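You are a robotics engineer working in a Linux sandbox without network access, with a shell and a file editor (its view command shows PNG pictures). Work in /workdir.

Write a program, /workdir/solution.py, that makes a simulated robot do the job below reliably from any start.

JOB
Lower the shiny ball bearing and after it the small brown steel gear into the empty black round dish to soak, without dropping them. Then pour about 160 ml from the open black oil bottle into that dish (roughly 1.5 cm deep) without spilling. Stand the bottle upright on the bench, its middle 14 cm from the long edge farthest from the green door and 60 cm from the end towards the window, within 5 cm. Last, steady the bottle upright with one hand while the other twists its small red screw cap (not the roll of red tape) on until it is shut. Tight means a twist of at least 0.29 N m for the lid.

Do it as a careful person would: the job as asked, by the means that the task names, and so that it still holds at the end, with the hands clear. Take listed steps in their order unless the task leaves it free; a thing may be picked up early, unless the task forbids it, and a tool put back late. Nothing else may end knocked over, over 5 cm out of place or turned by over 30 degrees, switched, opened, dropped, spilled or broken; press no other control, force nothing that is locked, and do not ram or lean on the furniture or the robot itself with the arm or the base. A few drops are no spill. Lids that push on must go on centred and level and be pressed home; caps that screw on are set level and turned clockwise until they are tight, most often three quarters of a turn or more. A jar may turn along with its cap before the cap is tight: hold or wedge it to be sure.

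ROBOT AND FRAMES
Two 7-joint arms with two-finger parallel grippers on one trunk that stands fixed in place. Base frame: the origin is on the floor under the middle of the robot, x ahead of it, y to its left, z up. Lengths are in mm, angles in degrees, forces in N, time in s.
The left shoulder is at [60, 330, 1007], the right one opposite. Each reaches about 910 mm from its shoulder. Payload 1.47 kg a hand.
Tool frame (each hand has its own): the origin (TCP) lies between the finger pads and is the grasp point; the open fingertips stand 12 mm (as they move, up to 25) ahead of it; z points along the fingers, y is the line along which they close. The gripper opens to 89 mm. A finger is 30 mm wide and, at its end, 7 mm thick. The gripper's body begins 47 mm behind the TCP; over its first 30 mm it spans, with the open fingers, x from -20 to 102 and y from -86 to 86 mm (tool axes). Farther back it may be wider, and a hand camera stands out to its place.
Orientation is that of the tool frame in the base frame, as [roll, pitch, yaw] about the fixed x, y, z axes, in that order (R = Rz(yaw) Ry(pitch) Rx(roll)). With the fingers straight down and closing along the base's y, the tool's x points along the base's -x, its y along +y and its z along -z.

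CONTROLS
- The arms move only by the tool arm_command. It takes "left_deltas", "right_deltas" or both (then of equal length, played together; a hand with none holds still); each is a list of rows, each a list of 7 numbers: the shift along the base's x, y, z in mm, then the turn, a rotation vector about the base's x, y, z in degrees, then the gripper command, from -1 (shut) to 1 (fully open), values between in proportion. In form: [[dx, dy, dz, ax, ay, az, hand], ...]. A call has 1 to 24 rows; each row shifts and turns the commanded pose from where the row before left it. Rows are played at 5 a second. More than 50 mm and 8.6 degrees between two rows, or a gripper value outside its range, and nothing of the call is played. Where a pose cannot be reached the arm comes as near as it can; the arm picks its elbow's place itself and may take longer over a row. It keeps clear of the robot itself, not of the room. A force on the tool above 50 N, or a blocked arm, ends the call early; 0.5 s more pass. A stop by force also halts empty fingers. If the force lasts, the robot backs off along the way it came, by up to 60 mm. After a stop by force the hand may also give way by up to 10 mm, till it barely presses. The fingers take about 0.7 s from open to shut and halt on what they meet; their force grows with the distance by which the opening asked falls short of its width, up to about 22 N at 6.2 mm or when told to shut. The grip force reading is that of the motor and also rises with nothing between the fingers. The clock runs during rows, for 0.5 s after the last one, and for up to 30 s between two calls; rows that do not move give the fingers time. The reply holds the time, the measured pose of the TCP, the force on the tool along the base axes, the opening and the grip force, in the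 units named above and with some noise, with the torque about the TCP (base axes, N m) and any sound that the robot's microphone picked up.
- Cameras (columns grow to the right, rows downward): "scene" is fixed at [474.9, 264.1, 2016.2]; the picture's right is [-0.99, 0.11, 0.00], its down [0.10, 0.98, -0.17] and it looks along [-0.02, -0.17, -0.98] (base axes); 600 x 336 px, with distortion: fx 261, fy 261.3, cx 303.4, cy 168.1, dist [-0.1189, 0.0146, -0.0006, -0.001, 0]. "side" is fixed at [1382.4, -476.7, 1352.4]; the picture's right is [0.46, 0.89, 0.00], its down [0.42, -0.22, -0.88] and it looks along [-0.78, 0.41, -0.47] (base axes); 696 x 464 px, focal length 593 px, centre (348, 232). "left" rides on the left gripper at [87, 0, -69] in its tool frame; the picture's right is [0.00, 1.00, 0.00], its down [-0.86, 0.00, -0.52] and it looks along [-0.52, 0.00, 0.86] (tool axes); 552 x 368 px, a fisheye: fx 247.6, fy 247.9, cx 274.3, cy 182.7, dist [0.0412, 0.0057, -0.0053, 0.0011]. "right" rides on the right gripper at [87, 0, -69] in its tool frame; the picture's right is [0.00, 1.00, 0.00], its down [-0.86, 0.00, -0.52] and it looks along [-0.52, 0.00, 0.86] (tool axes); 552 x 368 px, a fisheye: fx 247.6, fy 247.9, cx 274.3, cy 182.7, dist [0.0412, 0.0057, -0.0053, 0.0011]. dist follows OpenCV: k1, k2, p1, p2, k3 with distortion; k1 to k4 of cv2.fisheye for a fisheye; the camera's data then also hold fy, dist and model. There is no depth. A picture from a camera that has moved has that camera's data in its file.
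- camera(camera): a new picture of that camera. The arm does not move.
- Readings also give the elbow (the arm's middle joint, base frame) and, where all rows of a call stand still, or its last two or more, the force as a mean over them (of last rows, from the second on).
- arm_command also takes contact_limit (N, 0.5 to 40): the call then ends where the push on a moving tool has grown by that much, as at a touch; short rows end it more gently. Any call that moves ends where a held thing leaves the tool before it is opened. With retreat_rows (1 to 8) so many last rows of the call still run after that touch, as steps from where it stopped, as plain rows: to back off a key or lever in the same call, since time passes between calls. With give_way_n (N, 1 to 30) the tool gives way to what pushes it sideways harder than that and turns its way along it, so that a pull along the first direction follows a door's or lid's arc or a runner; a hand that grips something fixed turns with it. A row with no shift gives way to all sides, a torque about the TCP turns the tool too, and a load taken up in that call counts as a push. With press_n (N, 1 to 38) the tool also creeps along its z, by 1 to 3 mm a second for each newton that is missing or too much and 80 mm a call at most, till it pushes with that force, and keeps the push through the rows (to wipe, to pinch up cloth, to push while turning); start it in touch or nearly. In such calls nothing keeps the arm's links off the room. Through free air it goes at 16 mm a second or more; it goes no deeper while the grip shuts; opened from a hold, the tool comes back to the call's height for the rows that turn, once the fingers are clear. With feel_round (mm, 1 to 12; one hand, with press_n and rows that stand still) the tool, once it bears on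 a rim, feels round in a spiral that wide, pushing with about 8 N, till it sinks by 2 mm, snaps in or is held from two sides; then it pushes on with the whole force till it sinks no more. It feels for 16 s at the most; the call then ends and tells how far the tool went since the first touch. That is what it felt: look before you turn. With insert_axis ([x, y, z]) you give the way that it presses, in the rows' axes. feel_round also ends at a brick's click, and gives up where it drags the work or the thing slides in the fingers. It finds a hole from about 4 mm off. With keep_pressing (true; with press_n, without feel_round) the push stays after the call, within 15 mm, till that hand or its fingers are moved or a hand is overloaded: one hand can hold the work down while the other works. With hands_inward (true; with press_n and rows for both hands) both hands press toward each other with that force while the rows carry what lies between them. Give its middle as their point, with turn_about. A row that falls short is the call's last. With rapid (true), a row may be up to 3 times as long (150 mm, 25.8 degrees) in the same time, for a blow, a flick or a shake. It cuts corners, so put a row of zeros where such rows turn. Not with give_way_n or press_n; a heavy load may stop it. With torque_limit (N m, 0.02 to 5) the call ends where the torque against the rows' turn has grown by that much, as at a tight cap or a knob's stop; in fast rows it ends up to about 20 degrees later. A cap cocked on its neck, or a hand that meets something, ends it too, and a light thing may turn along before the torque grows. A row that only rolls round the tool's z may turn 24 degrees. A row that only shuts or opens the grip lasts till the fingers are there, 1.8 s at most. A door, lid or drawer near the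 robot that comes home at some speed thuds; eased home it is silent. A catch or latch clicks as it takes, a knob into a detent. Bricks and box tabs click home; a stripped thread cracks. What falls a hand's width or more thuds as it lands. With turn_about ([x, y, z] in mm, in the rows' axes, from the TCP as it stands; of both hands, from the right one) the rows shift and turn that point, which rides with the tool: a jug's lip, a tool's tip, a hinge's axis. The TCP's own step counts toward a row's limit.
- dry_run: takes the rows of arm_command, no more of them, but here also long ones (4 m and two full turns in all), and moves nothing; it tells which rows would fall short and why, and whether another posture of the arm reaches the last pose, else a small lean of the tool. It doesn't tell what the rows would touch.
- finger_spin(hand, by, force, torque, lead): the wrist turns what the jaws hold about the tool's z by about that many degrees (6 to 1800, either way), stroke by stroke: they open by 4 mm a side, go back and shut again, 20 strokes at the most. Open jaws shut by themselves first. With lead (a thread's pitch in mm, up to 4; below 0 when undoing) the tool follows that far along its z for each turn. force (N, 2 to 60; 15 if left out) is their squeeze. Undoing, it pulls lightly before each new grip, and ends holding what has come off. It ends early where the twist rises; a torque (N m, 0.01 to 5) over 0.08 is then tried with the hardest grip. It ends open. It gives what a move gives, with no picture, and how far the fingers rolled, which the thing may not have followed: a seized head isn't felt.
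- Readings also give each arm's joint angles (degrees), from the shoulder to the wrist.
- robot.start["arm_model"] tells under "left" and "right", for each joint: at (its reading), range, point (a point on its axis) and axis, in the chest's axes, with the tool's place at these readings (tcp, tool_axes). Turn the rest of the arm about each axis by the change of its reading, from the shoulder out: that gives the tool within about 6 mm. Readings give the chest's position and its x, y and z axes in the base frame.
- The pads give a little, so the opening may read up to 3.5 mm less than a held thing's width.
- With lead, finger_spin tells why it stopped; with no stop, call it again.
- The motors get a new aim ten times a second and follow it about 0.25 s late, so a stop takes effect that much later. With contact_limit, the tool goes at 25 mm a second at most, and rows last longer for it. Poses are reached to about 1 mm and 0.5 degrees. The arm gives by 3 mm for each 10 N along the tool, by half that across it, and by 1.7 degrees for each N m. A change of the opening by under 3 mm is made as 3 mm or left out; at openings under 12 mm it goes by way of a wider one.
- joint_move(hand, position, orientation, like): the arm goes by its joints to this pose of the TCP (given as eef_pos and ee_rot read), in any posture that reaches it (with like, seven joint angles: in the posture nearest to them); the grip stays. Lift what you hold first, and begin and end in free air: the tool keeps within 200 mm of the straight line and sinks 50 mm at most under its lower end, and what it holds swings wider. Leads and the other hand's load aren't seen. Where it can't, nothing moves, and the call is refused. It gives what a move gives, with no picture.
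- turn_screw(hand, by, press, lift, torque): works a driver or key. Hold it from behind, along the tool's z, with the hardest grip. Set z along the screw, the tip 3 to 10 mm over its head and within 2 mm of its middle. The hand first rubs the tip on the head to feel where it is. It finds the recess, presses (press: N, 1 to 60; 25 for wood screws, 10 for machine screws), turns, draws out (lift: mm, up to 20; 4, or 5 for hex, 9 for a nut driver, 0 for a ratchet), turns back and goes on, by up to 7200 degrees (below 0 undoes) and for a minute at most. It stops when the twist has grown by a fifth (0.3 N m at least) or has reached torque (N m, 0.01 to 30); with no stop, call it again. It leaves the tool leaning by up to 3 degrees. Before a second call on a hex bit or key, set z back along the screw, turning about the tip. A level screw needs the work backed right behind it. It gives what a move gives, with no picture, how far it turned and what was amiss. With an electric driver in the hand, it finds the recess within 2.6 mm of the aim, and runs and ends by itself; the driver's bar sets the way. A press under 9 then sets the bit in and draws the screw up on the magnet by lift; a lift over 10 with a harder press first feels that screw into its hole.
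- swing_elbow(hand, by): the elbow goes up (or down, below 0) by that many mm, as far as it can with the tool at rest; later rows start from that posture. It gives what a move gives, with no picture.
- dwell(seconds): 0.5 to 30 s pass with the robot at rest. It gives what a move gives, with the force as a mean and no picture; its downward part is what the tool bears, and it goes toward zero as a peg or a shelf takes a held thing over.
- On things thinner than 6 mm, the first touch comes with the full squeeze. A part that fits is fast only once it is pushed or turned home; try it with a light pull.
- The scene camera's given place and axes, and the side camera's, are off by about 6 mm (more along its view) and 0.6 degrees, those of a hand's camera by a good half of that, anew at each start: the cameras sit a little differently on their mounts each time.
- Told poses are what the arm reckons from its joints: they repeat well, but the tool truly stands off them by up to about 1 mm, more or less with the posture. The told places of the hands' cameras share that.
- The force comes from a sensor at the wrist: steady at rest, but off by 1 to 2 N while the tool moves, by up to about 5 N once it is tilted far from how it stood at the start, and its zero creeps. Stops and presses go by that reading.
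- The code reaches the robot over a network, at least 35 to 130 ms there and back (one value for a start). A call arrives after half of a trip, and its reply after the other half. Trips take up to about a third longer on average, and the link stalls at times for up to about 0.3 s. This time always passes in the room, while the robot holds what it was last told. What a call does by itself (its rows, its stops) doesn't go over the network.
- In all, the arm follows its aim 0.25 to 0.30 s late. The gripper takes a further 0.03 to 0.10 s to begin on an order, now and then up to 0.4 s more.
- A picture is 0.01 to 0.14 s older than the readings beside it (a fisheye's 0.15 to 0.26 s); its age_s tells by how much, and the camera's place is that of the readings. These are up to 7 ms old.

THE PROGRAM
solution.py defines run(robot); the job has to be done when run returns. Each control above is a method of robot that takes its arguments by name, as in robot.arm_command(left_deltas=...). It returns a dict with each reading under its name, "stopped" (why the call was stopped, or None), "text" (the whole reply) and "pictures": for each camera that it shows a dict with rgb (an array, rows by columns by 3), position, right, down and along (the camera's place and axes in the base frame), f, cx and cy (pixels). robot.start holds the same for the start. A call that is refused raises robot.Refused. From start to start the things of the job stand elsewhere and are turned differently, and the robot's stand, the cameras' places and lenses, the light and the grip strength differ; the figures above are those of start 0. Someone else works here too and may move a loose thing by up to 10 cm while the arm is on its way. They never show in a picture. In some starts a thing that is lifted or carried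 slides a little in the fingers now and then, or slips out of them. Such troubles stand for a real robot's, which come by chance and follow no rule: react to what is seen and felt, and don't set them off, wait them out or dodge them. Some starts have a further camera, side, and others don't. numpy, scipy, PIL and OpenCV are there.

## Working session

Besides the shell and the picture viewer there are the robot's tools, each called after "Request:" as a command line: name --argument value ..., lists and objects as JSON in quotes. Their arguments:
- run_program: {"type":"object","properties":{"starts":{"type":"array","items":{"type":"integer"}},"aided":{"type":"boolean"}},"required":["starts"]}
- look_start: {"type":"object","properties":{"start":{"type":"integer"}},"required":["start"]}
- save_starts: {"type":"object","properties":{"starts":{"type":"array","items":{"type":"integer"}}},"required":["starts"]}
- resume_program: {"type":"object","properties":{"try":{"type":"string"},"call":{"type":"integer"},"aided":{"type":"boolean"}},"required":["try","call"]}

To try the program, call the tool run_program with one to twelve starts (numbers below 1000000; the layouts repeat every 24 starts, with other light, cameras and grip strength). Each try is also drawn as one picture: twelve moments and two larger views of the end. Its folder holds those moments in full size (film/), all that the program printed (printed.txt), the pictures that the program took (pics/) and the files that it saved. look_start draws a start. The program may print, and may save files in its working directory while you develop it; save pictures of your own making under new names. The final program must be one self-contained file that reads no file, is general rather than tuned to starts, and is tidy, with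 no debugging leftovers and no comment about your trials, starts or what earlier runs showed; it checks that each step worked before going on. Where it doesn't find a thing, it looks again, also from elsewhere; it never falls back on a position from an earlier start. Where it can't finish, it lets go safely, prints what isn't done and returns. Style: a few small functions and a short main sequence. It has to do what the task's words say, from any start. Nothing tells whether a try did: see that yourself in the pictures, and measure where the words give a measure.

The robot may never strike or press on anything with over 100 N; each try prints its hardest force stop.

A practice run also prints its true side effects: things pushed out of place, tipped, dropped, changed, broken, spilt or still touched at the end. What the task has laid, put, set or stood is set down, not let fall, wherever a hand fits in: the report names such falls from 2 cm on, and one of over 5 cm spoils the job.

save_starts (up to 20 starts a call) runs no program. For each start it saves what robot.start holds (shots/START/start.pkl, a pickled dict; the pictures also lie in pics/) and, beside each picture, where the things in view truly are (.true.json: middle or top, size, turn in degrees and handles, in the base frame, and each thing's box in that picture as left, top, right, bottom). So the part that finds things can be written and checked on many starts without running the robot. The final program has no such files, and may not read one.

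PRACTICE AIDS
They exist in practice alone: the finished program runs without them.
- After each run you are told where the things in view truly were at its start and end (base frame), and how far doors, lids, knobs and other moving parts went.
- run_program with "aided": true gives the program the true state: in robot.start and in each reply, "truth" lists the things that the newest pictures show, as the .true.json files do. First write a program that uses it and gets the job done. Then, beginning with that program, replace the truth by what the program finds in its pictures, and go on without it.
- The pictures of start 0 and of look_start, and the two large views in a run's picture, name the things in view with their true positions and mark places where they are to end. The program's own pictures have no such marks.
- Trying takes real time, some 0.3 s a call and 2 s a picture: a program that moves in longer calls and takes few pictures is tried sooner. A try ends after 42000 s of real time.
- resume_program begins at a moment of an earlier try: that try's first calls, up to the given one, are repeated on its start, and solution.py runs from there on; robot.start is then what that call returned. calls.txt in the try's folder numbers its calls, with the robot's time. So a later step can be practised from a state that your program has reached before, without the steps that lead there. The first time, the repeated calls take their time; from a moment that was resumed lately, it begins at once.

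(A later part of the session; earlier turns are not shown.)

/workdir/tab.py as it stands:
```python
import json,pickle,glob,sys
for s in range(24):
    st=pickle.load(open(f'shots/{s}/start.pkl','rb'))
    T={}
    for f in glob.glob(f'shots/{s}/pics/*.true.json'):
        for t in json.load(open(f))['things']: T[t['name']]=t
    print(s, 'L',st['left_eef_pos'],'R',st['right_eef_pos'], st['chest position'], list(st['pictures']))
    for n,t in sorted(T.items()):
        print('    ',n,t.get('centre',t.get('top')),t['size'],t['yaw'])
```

```bash
cd /workdir; cat dev/e3.py; cat dev/e4.py; python tab.py
```

```text
def run(robot):
    b = Bot(robot)
    T = {t['name']: t for t in robot.start['truth']}
    b.jm('right', V(580,-330,1050), tool(0,0))
    b.jm('left', V(580,330,1080), tool(0,0))
    B = T['oil bottle']; c = V(*B['centre']); c[2]=750; yaw=(B['yaw']+90)%180-90
    b.move('left', c+V(0,0,280), tool(yaw,0)); b.look('left')
    B = b.truth('oil bottle'); c = V(*B['centre']); c[2]=750; yaw=(B['yaw']+90)%180-90
    b.width('left', 70, 2)
    b.move('left', c+V(0,0,280), tool(yaw,0))
    b.move('left', c+V(0,0,228), tool(yaw,0))
    b.call('dwell', seconds=1.5); b.show('left','tare')
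    b.width('left', 0, 1)
    b.move('left', c+V(0,0,240), tool(yaw,0), step=4)
    b.call('dwell', seconds=1.5); b.show('left','lifted')
    s = V(620,90,750)
    b.move('left', s+V(0,0,240), tool(30,0), step=15, turn=4)
    b.move('left', s+V(0,0,220), tool(30,0), step=2, contact_limit=5)
    b.width('left', 88, 2)
    b.move('left', s+V(0,0,320), tool(30,0))
    b.move('left', V(580,400,1100), tool(0,0))
    b.look('scene'); B = b.truth('oil bottle'); c = V(*B['centre']); c[2]=750; yaw=(B['yaw']+90)%180-90
    R = tool(yaw,75); u = rz(yaw)[:,0]
    g = c+V(0,0,105)-22*u
    b.jm('right', g-110*R[:,2]+V(0,0,150), tool(yaw,60)); b.show('right')
    b.move('right', g-90*R[:,2], R); b.look('right'); b.show('right'); print(b.truth('oil bottle'))
    b.move('right', g, R, step=15, contact_limit=4); b.look('right')
    b.call('dwell', seconds=2); b.show('right','tare')
    b.width('right', 0); b.show('right','grip')
    b.move('right', g+V(0,0,20), R, step=5)
    b.call('dwell', seconds=2); b.show('right','lifted'); b.look('right'); print(b.truth('oil bottle'))
    lip_t = R.T@(c+V(0,0,223+20)+16*rz(yaw)[:,1]-b.pos('right'))
    b.look('scene'); D = V(*b.truth('black parts dish')['centre']); D[2]=750
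    print('dish', D)
    def pose(t, lipz):
        Rt = Rot.from_euler('x', -t, degrees=True).as_matrix()@tool(0,75)
        return D+V(0,-15,lipz)-Rt@lip_t, Rt
    b.move('right', b.pos('right')+V(0,0,60), R)
    p,Rt = pose(0,300)
    b.move('right', p, Rt, step=15, turn=4)
    for t,z in ((20,280),(40,230),(55,190),(65,160),(72,135),(80,110)):
        b.move('right', *pose(t,z), step=15, turn=4); b.call('dwell', seconds=1); b.show('right', f'tilt {t}')
    b.jm('left', D+V(-20,200,250), tool(-60,35)); b.show('left')
    b.move('left', D+V(-20,140,120), tool(-60,45)); b.show('left')
    b.look('left'); b.look('right')
    for t in range(84,100,1):
        b.move('right', *pose(t,90), step=15, turn=1)
        out=[]
        for i in range(5):
            r = b.call('dwell', seconds=1.0); out.append(r['right_mean force'][2])
        print(t, r['time_s'], out, r['right_moment'], r['right_ee_rot'], r['text'].split('\n')[-1] if 'sound' in r['text'] else '')
        if t%2==0: b.pic('left'); print(b.truth('oil bottle'), b.truth('black parts dish'))
    b.look('right'); b.look('side')
    b.move('left', D+V(-20,200,250), tool(-60,35))
    b.jm('left', V(580,400,1100), tool(0,0))
    for t,z in ((80,110),(72,135),(55,190),(20,280),(0,300)):
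        b.move('right', *pose(t,z), step=15, turn=4); b.call('dwell', seconds=1); b.show('right', f'tilt {t}')
    b.move('right', g+V(0,0,80), R, step=15, turn=4)
    b.move('right', g+V(0,0,20), R)
    b.call('dwell', seconds=2); b.show('right','held')
    b.move('right', g+V(0,0,-5), R, step=2, contact_limit=3); b.width('right', 88, 2)
    b.call('dwell', seconds=2); b.show('right','tare')
    b.look('right')
def side_grasp(b, h, B, yaw, z=100):
    c = V(*B['centre']); c[2]=750
    R = tool(yaw,75); u = rz(yaw)[:,0]
    g = c+V(0,0,z)-22*u
    b.jm(h, g-150*R[:,2]+V(0,0,230), tool(yaw,45)); b.show(h)
    b.move(h, g-90*R[:,2], R); b.look(h); b.show(h)
    B2 = b.truth('oil bottle'); print(B2)
    if np.linalg.norm(V(*B2['centre'])-B['centre'])>3: return side_grasp(b, h, B2, yaw, z)
    b.move(h, g, R, step=15, contact_limit=4)
    return g, R
def cap_test(b, T, off):
    B = T['oil bottle']; yaw=(B['yaw']+90)%180-90
    b.jm('right', V(580,-330,1050), tool(0,0))
    b.jm('left', V(580,330,1080), tool(0,0))
    S = T['bare back strip']['top']; c = V(S[0]-30,S[1]-250,750)
    b.move('right', c+V(0,-60,300), tool(0,0)); b.move('right', c+V(0,-60,120), tool(0,0)); b.look('right')
    c = V(*b.truth('lid')['centre']); c[2]=750
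    b.width('right', 64, 2)
    b.move('right', c+V(0,0,80), tool(0,0)); b.look('right')
    b.move('right', c+V(0,0,31), tool(0,0), step=10); b.width('right', 0); b.show('right','cap held'); b.look('right')
    b.move('right', c+V(0,-30,300), tool(0,0)); b.look('right'); print(b.truth('lid'), b.pos('right'))
    b.look('scene'); B = b.truth('oil bottle')
    side_grasp(b, 'left', B, yaw); b.width('left', 0); b.show('left','steady')
    b.look('scene'); B = b.truth('oil bottle'); n = V(*B['centre']); n[2]=973; print(B)
    n = n+V(off,0,0)
    b.move('right', n+V(0,0,80), tool(0,0)); b.look('right'); b.show('right')
    b.move('right', n+V(0,0,38), tool(0,0), step=10); b.look('right'); b.show('right'); print(b.truth('lid'), b.truth('oil bottle'))
    b.move('right', n+V(0,0,8), tool(0,0), step=2, contact_limit=4); b.show('right','down'); b.extra(); b.look('right'); print(b.truth('lid'), b.truth('oil bottle'))
    if off:
        b.call('arm_command', right_deltas=[[0,0,0,0,0,0,-1]]*3, press_n=8, feel_round=5); b.show('right','feel'); b.extra(); b.look('right'); print(b.truth('lid'), b.truth('oil bottle'))
    for i in range(4):
        b.call('finger_spin', hand='right', by=360, force=15, torque=0.4, lead=3); b.show('right','spin'); b.show('left'); b.extra(); b.look('right'); print(b.truth('lid'), b.truth('oil bottle'))
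        if 'twist' in b.last['text']: break
    b.width('right', 70, 2); b.move('right', n+V(0,0,100), tool(0,0)); b.look('right'); b.look('left'); b.show('right')
    b.width('left', 88, 2); b.move('left', b.pos('left')-90*b.rot('left')[:,2], None); b.look('left'); b.look('side'); print(b.truth('lid'), b.truth('oil bottle'))
def tip(w): return np.interp(w,[0,32,42,60,88.8],[24.2,24.8,23.7,20.8,12.1])
def pinch(p, heading, lean, w, gap):
    R = tool(heading, lean); t=np.radians(max(lean,1))
    d = np.clip(2*(1/np.tan(t)-np.tan(t)),0,15)
    corner = V(p[0],p[1],750+gap)-d*rz(heading)[:,0]
    return corner-tip(w)*R[:,2]+15*R[:,0], R
def parts_test(b, T):
    b.jm('right', V(580,-330,1050), tool(0,0))
    b.jm('left', V(500,400,1150), tool(0,0))
    D = V(*T['black parts dish']['centre'])
    for name,w,off in (('new ball bearing',32,20),('steel gear',42,-19)):
        b.look('scene'); D = V(*b.truth('black parts dish')['centre'])
        hd = np.degrees(np.arctan2(D[1]+330, D[0]-60)); spot = D+off*rz(hd)[:,0]
        dist = np.hypot(spot[0]-60, spot[1]+330)
        lean = float(np.interp(dist+3,[725,756,799,835,851,864,875,883,889],[0,10,20,30,35,40,45,50,55]))
        c = V(*T[name]['centre']); h = np.degrees(np.arctan2(c[1]+330, c[0]-60))
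        p,R = pinch(c,h,lean,w,1)
        b.jm('right', p+V(0,0,200), R); b.move('right', p+V(0,0,50), R); b.width('right', w+20, 2); b.look('right')
        c = V(*b.truth(name)['centre']); p,R = pinch(c,h,lean,w+20,0); print(name, c, 'lean', lean, 'expect', p)
        b.move('right', p+V(0,0,50), R); b.move('right', p+V(0,0,8), R, step=15)
        b.move('right', p+V(0,0,-4), R, step=2, contact_limit=3); b.show('right','bench')
        p,R = pinch(c,h,lean,w,b.pos('right')[2]-p[2]+1)
        b.move('right', p, R); b.width('right',0); b.show('right','held'); b.look('right')
        b.move('right', p+V(0,0,60), R, step=15); b.look('right'); b.show('right','up'); print(b.truth(name), b.truth('black parts dish'))
        q,Q = pinch(spot,hd,lean,w,0); q[2]=p[2]
        b.move('right', q+V(0,0,60), Q, step=25); b.look('right'); b.show('right','over'); print(q, b.truth(name), b.truth('black parts dish'))
        b.move('right', q+V(0,0,-2), Q, step=3, contact_limit=2); b.show('right','floor'); b.look('right'); print(b.truth(name), b.truth('black parts dish'))
        b.width('right', w+7, 2); b.move('right', b.pos('right')-20*Q[:,2]+V(0,0,60), Q, step=10); b.look('right'); b.show('right'); print(b.truth(name), b.truth('black parts dish'))
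        b.move('right', b.pos('right')+V(-60,0,100), Q)
def weigh(b, g, R, n):
    out=[]
    for i in range(n):
        b.move('right', g, R, step=5); t = b.call('dwell', seconds=0.5)['right_mean force'][2]
        b.width('right', 0); b.move('right', g+V(0,0,6), R, step=5); w = b.call('dwell', seconds=0.5)['right_mean force'][2]
        out.append((t,w))
        if i<n-1:
            b.move('right', g+V(0,0,.5), R, step=5); b.width('right', 70)
    print('weigh', out, np.mean([t-w for t,w in out])); b.show('right')
def spill_test(b, T):
    b.jm('right', V(580,-330,1050), tool(0,0))
    b.jm('left', V(500,400,1150), tool(0,0))
    B = T['oil bottle']; yaw=(B['yaw']+90)%180-90
    g,R = side_grasp(b,'right',B,yaw); b.width('right',70)
    weigh(b,g,R,5)
    b.move('right', g+V(0,0,60), R)
    rot = lambda t: Rot.from_rotvec(np.radians(t)*rz(yaw)[:,0]).as_matrix()@R
    b.move('right', g+V(0,0,60), rot(-85), turn=8); b.call('dwell', seconds=1); b.show('right','85')
    b.move('right', g+V(0,0,60), rot(-98), turn=8); b.show('right','98')
    for i in range(12):
        r=b.call('dwell', seconds=0.5); print(r['time_s'], r['right_mean force'][2], round(time.time()-T0))
    b.move('right', g+V(0,0,60), rot(-85), turn=8); b.call('dwell', seconds=1); b.show('right','85')
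    b.move('right', g+V(0,0,60), R, turn=8); b.move('right', g+V(0,0,.5), R, step=10); b.width('right',70)
    weigh(b,g,R,5)
    b.move('right', g+V(0,0,.5), R, step=5); b.width('right', 88)
def run(robot):
    b = Bot(robot)
    T = {t['name']: t for t in robot.start['truth']}
    x = T['oil bottle']['centre'][0]
    if x==630: cap_test(b,T,0)
    elif x==646: cap_test(b,T,3)
    elif x==625: spill_test(b,T)
    else: parts_test(b,T)
    b.show('right','end')
0 L [369.6, 129.3, 1131.4] R [361.1, -151.8, 1116.9] [0.1, 0.0, 1007.1] ['scene', 'right', 'left', 'side']
     bare back strip [580.0, 100.0, 750.0] [1200.0, 240.0] 90.0
     black parts dish [785.0, -95.0, 773.0] [136.0, 133.0, 46.0] 90.0
     lid [550.0, -150.0, 761.0] [40.0, 40.0, 22.0] 90.0
     new ball bearing [505.0, -246.0, 755.0] [32.0, 32.0, 10.0] -34.0
     oil bottle [568.0, 215.0, 861.0] [117.0, 58.0, 223.0] 136.0
     steel gear [612.0, -182.0, 756.0] [42.0, 42.0, 12.0] 148.0
1 L [363.0, 146.8, 1202.4] R [360.6, -152.8, 1206.0] [-0.0, -0.1, 1006.9] ['scene', 'right', 'left', 'side']
     bare back strip [680.0, 150.0, 750.0] [1200.0, 240.0] 90.0
     black parts dish [883.0, -101.0, 773.0] [136.0, 133.0, 46.0] 12.0
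     new ball bearing [760.0, -168.0, 755.0] [32.0, 32.0, 10.0] 108.0
     oil bottle [725.0, 293.0, 861.0] [117.0, 58.0, 223.0] -68.0
     steel gear [748.0, -247.0, 756.0] [42.0, 42.0, 12.0] -146.0
2 L [410.3, 213.7, 1144.4] R [360.5, -151.7, 1191.0] [-0.0, 0.0, 1007.0] ['scene', 'right', 'left', 'side']
     bare back strip [630.0, 100.0, 750.0] [1200.0, 240.0] 90.0
     black parts dish [819.0, -201.0, 773.0] [136.0, 133.0, 46.0] 101.0
     new ball bearing [695.0, 114.0, 755.0] [32.0, 32.0, 10.0] 92.0
     oil bottle [637.0, 334.0, 861.0] [117.0, 58.0, 223.0] -37.0
     steel gear [661.0, -294.0, 756.0] [42.0, 42.0, 12.0] -74.0
3 L [359.7, 154.5, 1134.7] R [340.8, -192.5, 1128.5] [0.3, 0.1, 1006.9] ['scene', 'right', 'left', 'side']
     bare back strip [630.0, 100.0, 750.0] [1200.0, 240.0] 90.0
     black parts dish [846.0, -194.0, 773.0] [136.0, 133.0, 46.0] 7.0
     lid [600.0, -150.0, 761.0] [40.0, 40.0, 22.0] 90.0
     new ball bearing [572.0, -245.0, 755.0] [32.0, 32.0, 10.0] 172.0
     oil bottle [700.0, 265.0, 861.0] [117.0, 58.0, 223.0] -152.0
     steel gear [520.0, -94.0, 756.0] [42.0, 42.0, 12.0] -15.0
4 L [373.5, 115.8, 1213.1] R [334.8, -204.0, 1133.2] [0.1, -0.1, 1007.2] ['scene', 'right', 'left', 'side']
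     bare back strip [630.0, 50.0, 750.0] [1200.0, 240.0] 90.0
     black parts dish [858.0, -131.0, 773.0] [136.0, 133.0, 46.0] -113.0
     new ball bearing [736.0, -257.0, 755.0] [32.0, 32.0, 10.0] -86.0
     oil bottle [646.0, -51.0, 861.0] [117.0, 58.0, 223.0] 114.0
     steel gear [672.0, -299.0, 756.0] [42.0, 42.0, 12.0] -162.0
5 L [388.2, 251.0, 1132.7] R [364.0, -144.2, 1172.0] [-0.1, -0.0, 1006.9] ['scene', 'right', 'left', 'side']
     bare back strip [630.0, 150.0, 750.0] [1200.0, 240.0] 90.0
     black parts dish [851.0, -58.0, 773.0] [136.0, 133.0, 46.0] -57.0
     new ball bearing [632.0, 79.0, 755.0] [32.0, 32.0, 10.0] -177.0
     oil bottle [713.0, 371.0, 861.0] [117.0, 58.0, 223.0] 122.0
     steel gear [657.0, -201.0, 756.0] [42.0, 42.0, 12.0] 93.0
6 L [370.4, 125.9, 1115.7] R [360.3, -153.3, 1190.2] [-0.1, -0.0, 1007.1] ['scene', 'right', 'left', 'side']
     bare back strip [580.0, 100.0, 750.0] [1200.0, 240.0] 90.0
     black parts dish [744.0, -140.0, 773.0] [136.0, 133.0, 46.0] -165.0
     new ball bearing [547.0, 3.0, 755.0] [32.0, 32.0, 10.0] -23.0
     oil bottle [606.0, 239.0, 861.0] [117.0, 58.0, 223.0] -94.0
     steel gear [580.0, -260.0, 756.0] [42.0, 42.0, 12.0] -67.0
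7 L [363.2, 146.5, 1190.6] R [364.9, -141.6, 1129.5] [0.1, 0.1, 1006.9] ['scene', 'right', 'left', 'side']
     bare back strip [630.0, 100.0, 750.0] [1200.0, 240.0] 90.0
     black parts dish [861.0, -48.0, 773.0] [136.0, 133.0, 46.0] 179.0
     lid [600.0, -150.0, 761.0] [40.0, 40.0, 22.0] 90.0
     new ball bearing [584.0, -4.0, 755.0] [32.0, 32.0, 10.0] 146.0
     oil bottle [656.0, 311.0, 861.0] [117.0, 58.0, 223.0] 79.0
     steel gear [614.0, -311.0, 756.0] [42.0, 42.0, 12.0] 56.0
8 L [457.9, 68.6, 1149.4] R [331.6, -207.4, 1210.0] [-0.0, -0.1, 1007.0] ['scene', 'right', 'left', 'side']
     bare back strip [580.0, 50.0, 750.0] [1200.0, 240.0] 90.0
     black parts dish [792.0, -173.0, 773.0] [136.0, 133.0, 46.0] -15.0
     new ball bearing [649.0, -391.0, 755.0] [32.0, 32.0, 10.0] 155.0
     oil bottle [490.0, 24.0, 861.0] [117.0, 58.0, 223.0] -96.0
     steel gear [599.0, -25.0, 756.0] [42.0, 42.0, 12.0] 3.0
9 L [369.1, 131.4, 1118.0] R [345.5, -184.4, 1200.7] [0.1, 0.1, 1007.1] ['scene', 'right', 'left', 'side']
     bare back strip [630.0, 50.0, 750.0] [1200.0, 240.0] 90.0
     black parts dish [837.0, -193.0, 773.0] [136.0, 133.0, 46.0] -127.0
     new ball bearing [680.0, -176.0, 755.0] [32.0, 32.0, 10.0] 87.0
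     oil bottle [678.0, 86.0, 861.0] [117.0, 58.0, 223.0] 119.0
     steel gear [528.0, -178.0, 756.0] [42.0, 42.0, 12.0] 26.0
10 L [360.1, 153.8, 1130.8] R [358.2, -157.3, 1145.0] [0.1, -0.0, 1007.2] ['scene', 'right', 'left', 'side']
     bare back strip [580.0, 100.0, 750.0] [1200.0, 240.0] 90.0
     black parts dish [730.0, -192.0, 773.0] [136.0, 133.0, 46.0] 71.0
     lid [550.0, -150.0, 761.0] [40.0, 40.0, 22.0] 90.0
     new ball bearing [630.0, -323.0, 755.0] [32.0, 32.0, 10.0] -147.0
     oil bottle [663.0, 333.0, 861.0] [117.0, 58.0, 223.0] -32.0
     steel gear [575.0, -62.0, 756.0] [42.0, 42.0, 12.0] -125.0
11 L [353.2, 169.3, 1107.8] R [385.8, -67.6, 1151.0] [-0.1, 0.1, 1007.0] ['scene', 'right', 'left', 'side']
     bare back strip [630.0, 150.0, 750.0] [1200.0, 240.0] 90.0
     black parts dish [800.0, 50.0, 773.0] [136.0, 133.0, 46.0] 90.0
     lid [600.0, -100.0, 761.0] [40.0, 40.0, 22.0] 90.0
     new ball bearing [626.0, 56.0, 755.0] [32.0, 32.0, 10.0] -135.0
     oil bottle [582.0, 345.0, 861.0] [117.0, 58.0, 223.0] 79.0
     steel gear [594.0, -217.0, 756.0] [42.0, 42.0, 12.0] 68.0
12 L [354.0, 167.5, 1195.1] R [350.7, -173.0, 1108.6] [-0.0, -0.1, 1007.2] ['scene', 'right', 'left', 'side']
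     bare back strip [630.0, 50.0, 750.0] [1200.0, 240.0] 90.0
     black parts dish [839.0, -157.0, 773.0] [136.0, 133.0, 46.0] 47.0
     lid [600.0, -200.0, 761.0] [40.0, 40.0, 22.0] 90.0
     new ball bearing [604.0, -307.0, 755.0] [32.0, 32.0, 10.0] 173.0
     oil bottle [729.0, 312.0, 861.0] [117.0, 58.0, 223.0] -133.0
     steel gear [707.0, -316.0, 756.0] [42.0, 42.0, 12.0] -112.0
13 L [377.6, 103.8, 1128.1] R [363.6, -146.5, 1208.6] [-0.1, 0.2, 1007.2] ['scene', 'right', 'left', 'side']
     bare back strip [630.0, 100.0, 750.0] [1200.0, 240.0] 90.0
     black parts dish [839.0, -147.0, 773.0] [136.0, 133.0, 46.0] -176.0
     new ball bearing [735.0, -9.0, 755.0] [32.0, 32.0, 10.0] -135.0
     oil bottle [720.0, 143.0, 861.0] [117.0, 58.0, 223.0] 170.0
     steel gear [580.0, -285.0, 756.0] [42.0, 42.0, 12.0] 89.0
14 L [384.6, 73.8, 1120.8] R [315.2, -233.0, 1198.9] [-0.1, -0.1, 1007.0] ['scene', 'right', 'left', 'side']
     bare back strip [680.0, 100.0, 750.0] [1200.0, 240.0] 90.0
     black parts dish [891.0, -144.0, 773.0] [136.0, 133.0, 46.0] 56.0
     new ball bearing [738.0, -296.0, 755.0] [32.0, 32.0, 10.0] -84.0
     oil bottle [630.0, -9.0, 861.0] [117.0, 58.0, 223.0] -51.0
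     steel gear [637.0, -286.0, 756.0] [42.0, 42.0, 12.0] 122.0
15 L [405.3, 223.4, 1116.8] R [360.4, -154.9, 1192.5] [-0.0, 0.1, 1006.8] ['scene', 'right', 'left', 'side']
     bare back strip [630.0, 100.0, 750.0] [1200.0, 240.0] 90.0
     black parts dish [809.0, -39.0, 773.0] [136.0, 133.0, 46.0] -82.0
     new ball bearing [736.0, -301.0, 755.0] [32.0, 32.0, 10.0] -126.0
     oil bottle [613.0, 308.0, 861.0] [117.0, 58.0, 223.0] 56.0
     steel gear [677.0, -150.0, 756.0] [42.0, 42.0, 12.0] 20.0
16 L [347.7, 180.0, 1128.9] R [356.9, -160.7, 1180.8] [0.2, 0.1, 1007.1] ['scene', 'right', 'left', 'side']
     bare back strip [680.0, 100.0, 750.0] [1200.0, 240.0] 90.0
     black parts dish [869.0, -96.0, 773.0] [136.0, 133.0, 46.0] 105.0
     new ball bearing [745.0, 110.0, 755.0] [32.0, 32.0, 10.0] 160.0
     oil bottle [794.0, 364.0, 861.0] [117.0, 58.0, 223.0] -51.0
     steel gear [755.0, -300.0, 756.0] [42.0, 42.0, 12.0] -120.0
17 L [364.0, 145.8, 1134.8] R [357.7, -161.1, 1117.3] [-0.0, -0.1, 1007.0] ['scene', 'right', 'left', 'side']
     bare back strip [630.0, 50.0, 750.0] [1200.0, 240.0] 90.0
     black parts dish [786.0, -21.0, 773.0] [136.0, 133.0, 46.0] 94.0
     lid [600.0, -200.0, 761.0] [40.0, 40.0, 22.0] 90.0
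     new ball bearing [663.0, -327.0, 755.0] [32.0, 32.0, 10.0] -25.0
     oil bottle [625.0, 213.0, 861.0] [117.0, 58.0, 223.0] -140.0
     steel gear [748.0, -220.0, 756.0] [42.0, 42.0, 12.0] 110.0
18 L [376.9, 103.8, 1127.6] R [341.4, -192.2, 1132.5] [-0.0, -0.1, 1007.0] ['scene', 'right', 'left', 'side']
     bare back strip [680.0, 50.0, 750.0] [1200.0, 240.0] 90.0
     black parts dish [869.0, -269.0, 773.0] [136.0, 133.0, 46.0] 176.0
     new ball bearing [571.0, -281.0, 755.0] [32.0, 32.0, 10.0] 154.0
     oil bottle [713.0, 241.0, 861.0] [117.0, 58.0, 223.0] -43.0
     steel gear [724.0, -431.0, 756.0] [42.0, 42.0, 12.0] -69.0
19 L [354.7, 166.8, 1107.1] R [360.2, -152.5, 1203.8] [0.2, -0.1, 1007.0] ['scene', 'right', 'left', 'side']
     bare back strip [630.0, 150.0, 750.0] [1200.0, 240.0] 90.0
     black parts dish [826.0, -47.0, 773.0] [136.0, 133.0, 46.0] 9.0
     new ball bearing [660.0, -117.0, 755.0] [32.0, 32.0, 10.0] -10.0
     oil bottle [735.0, 283.0, 861.0] [117.0, 58.0, 223.0] -103.0
     steel gear [659.0, 28.0, 756.0] [42.0, 42.0, 12.0] 126.0
20 L [356.2, 162.6, 1206.4] R [377.0, -106.4, 1149.1] [0.2, -0.0, 1006.8] ['scene', 'right', 'left', 'side']
     bare back strip [580.0, 100.0, 750.0] [1200.0, 240.0] 90.0
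     black parts dish [805.0, -127.0, 773.0] [136.0, 133.0, 46.0] -178.0
     lid [550.0, -150.0, 761.0] [40.0, 40.0, 22.0] 90.0
     new ball bearing [561.0, -2.0, 755.0] [32.0, 32.0, 10.0] 137.0
     oil bottle [548.0, 344.0, 861.0] [117.0, 58.0, 223.0] -148.0
     steel gear [503.0, -281.0, 756.0] [42.0, 42.0, 12.0] -161.0
21 L [355.7, 164.1, 1185.8] R [345.3, -184.6, 1157.2] [0.0, 0.1, 1007.0] ['scene', 'right', 'left', 'side']
     bare back strip [630.0, 100.0, 750.0] [1200.0, 240.0] 90.0
     black parts dish [818.0, -145.0, 773.0] [136.0, 133.0, 46.0] -143.0
     new ball bearing [535.0, -77.0, 755.0] [32.0, 32.0, 10.0] -76.0
     oil bottle [683.0, 263.0, 861.0] [117.0, 58.0, 223.0] -49.0
     steel gear [635.0, -347.0, 756.0] [42.0, 42.0, 12.0] -79.0
22 L [332.3, 206.9, 1129.4] R [384.5, -74.9, 1189.7] [0.0, 0.1, 1006.9] ['scene', 'right', 'left', 'side']
     bare back strip [680.0, 150.0, 750.0] [1200.0, 240.0] 90.0
     black parts dish [850.0, 50.0, 773.0] [136.0, 133.0, 46.0] 90.0
     new ball bearing [585.0, 46.0, 755.0] [32.0, 32.0, 10.0] -81.0
     oil bottle [608.0, 369.0, 861.0] [117.0, 58.0, 223.0] -39.0
     steel gear [791.0, -208.0, 756.0] [42.0, 42.0, 12.0] -122.0
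23 L [368.9, 131.6, 1142.9] R [350.7, -173.7, 1166.1] [-0.0, 0.1, 1007.0] ['scene', 'right', 'left', 'side']
     bare back strip [680.0, 100.0, 750.0] [1200.0, 240.0] 90.0
     black parts dish [850.0, 0.0, 773.0] [136.0, 133.0, 46.0] 90.0
     new ball bearing [586.0, -182.0, 755.0] [32.0, 32.0, 10.0] -23.0
     oil bottle [669.0, 229.0, 861.0] [117.0, 58.0, 223.0] -52.0
     steel gear [750.0, -281.0, 756.0] [42.0, 42.0, 12.0] 23.0
```

```bash
cd /workdir; cat dev/mont.py; ls shots/0 shots/0/pics; ls runs/007_start1/pics | head -50; cat shots/0/pics/*scene.true.json | head -80
```

```text
import sys
from PIL import Image, ImageDraw
out, cols, scale = sys.argv[1], int(sys.argv[2]), float(sys.argv[3])
ims=[Image.open(f).convert('RGB') for f in sys.argv[4:]]
w=int(max(i.width for i in ims)*scale);h=int(max(i.height for i in ims)*scale)
rows=(len(ims)+cols-1)//cols
M=Image.new('RGB',(w*cols,h*rows))
for i,(im,f) in enumerate(zip(ims,sys.argv[4:])):
    im=im.resize((int(im.width*scale),int(im.height*scale)),Image.LANCZOS)
    ImageDraw.Draw(im).text((2,2),'/'.join(f.split('/')[-3:])[-40:],fill=(255,255,0))
    M.paste(im,((i%cols)*w,(i//cols)*h))
M.save(out)
shots/0:
pics
start.pkl

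shots/0/pics:
000_left.json
000_left.png
000_left.true.json
000_right.json
000_right.png
000_right.true.json
000_scene.json
000_scene.png
000_scene.true.json
000_side.json
000_side.png
000_side.true.json
000_left.json
000_left.png
000_right.json
000_right.png
000_scene.json
000_scene.png
000_side.json
000_side.png
005_scene.json
005_scene.png
011_right.json
011_right.png
019_right.json
019_right.png
022_right.json
022_right.png
026_right.json
026_right.png
030_right.json
030_right.png
035_right.json
035_right.png
038_scene.json
038_scene.png
044_right.json
044_right.png
052_right.json
052_right.png
055_right.json
055_right.png
059_right.json
059_right.png
063_right.json
063_right.png
068_right.json
068_right.png
{"time_s": 0.0, "things": [{"name": "new ball bearing", "centre": [505.0, -246.0, 755.0], "size": [32.0, 32.0, 10.0], "yaw": -34.0, "tilt": 0, "foot_top_z": [750.0, 760.0]}, {"name": "black parts dish", "centre": [785.0, -95.0, 773.0], "size": [136.0, 133.0, 46.0], "yaw": 90.0, "tilt": 0, "foot_top_z": [750.0, 796.0], "box": [217, 132, 245, 160]}, {"name": "steel gear", "centre": [612.0, -182.0, 756.0], "size": [42.0, 42.0, 12.0], "yaw": 148.0, "tilt": 0, "foot_top_z": [750.0, 762.0], "box": [260, 123, 271, 132]}, {"name": "oil bottle", "centre": [568.0, 215.0, 861.0], "size": [117.0, 58.0, 223.0], "yaw": 136.0, "tilt": 0, "foot_top_z": [750.0, 973.0], "box": [266, 193, 293, 218]}, {"name": "bare back strip", "top": [580.0, 100.0, 750.0], "size": [1200.0, 240.0], "yaw": 90.0}, {"name": "lid", "centre": [550.0, -150.0, 761.0], "size": [40.0, 40.0, 22.0], "yaw": 90.0, "tilt": 0, "foot_top_z": [750.0, 772.0], "box": [274, 128, 282, 136]}]}
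```

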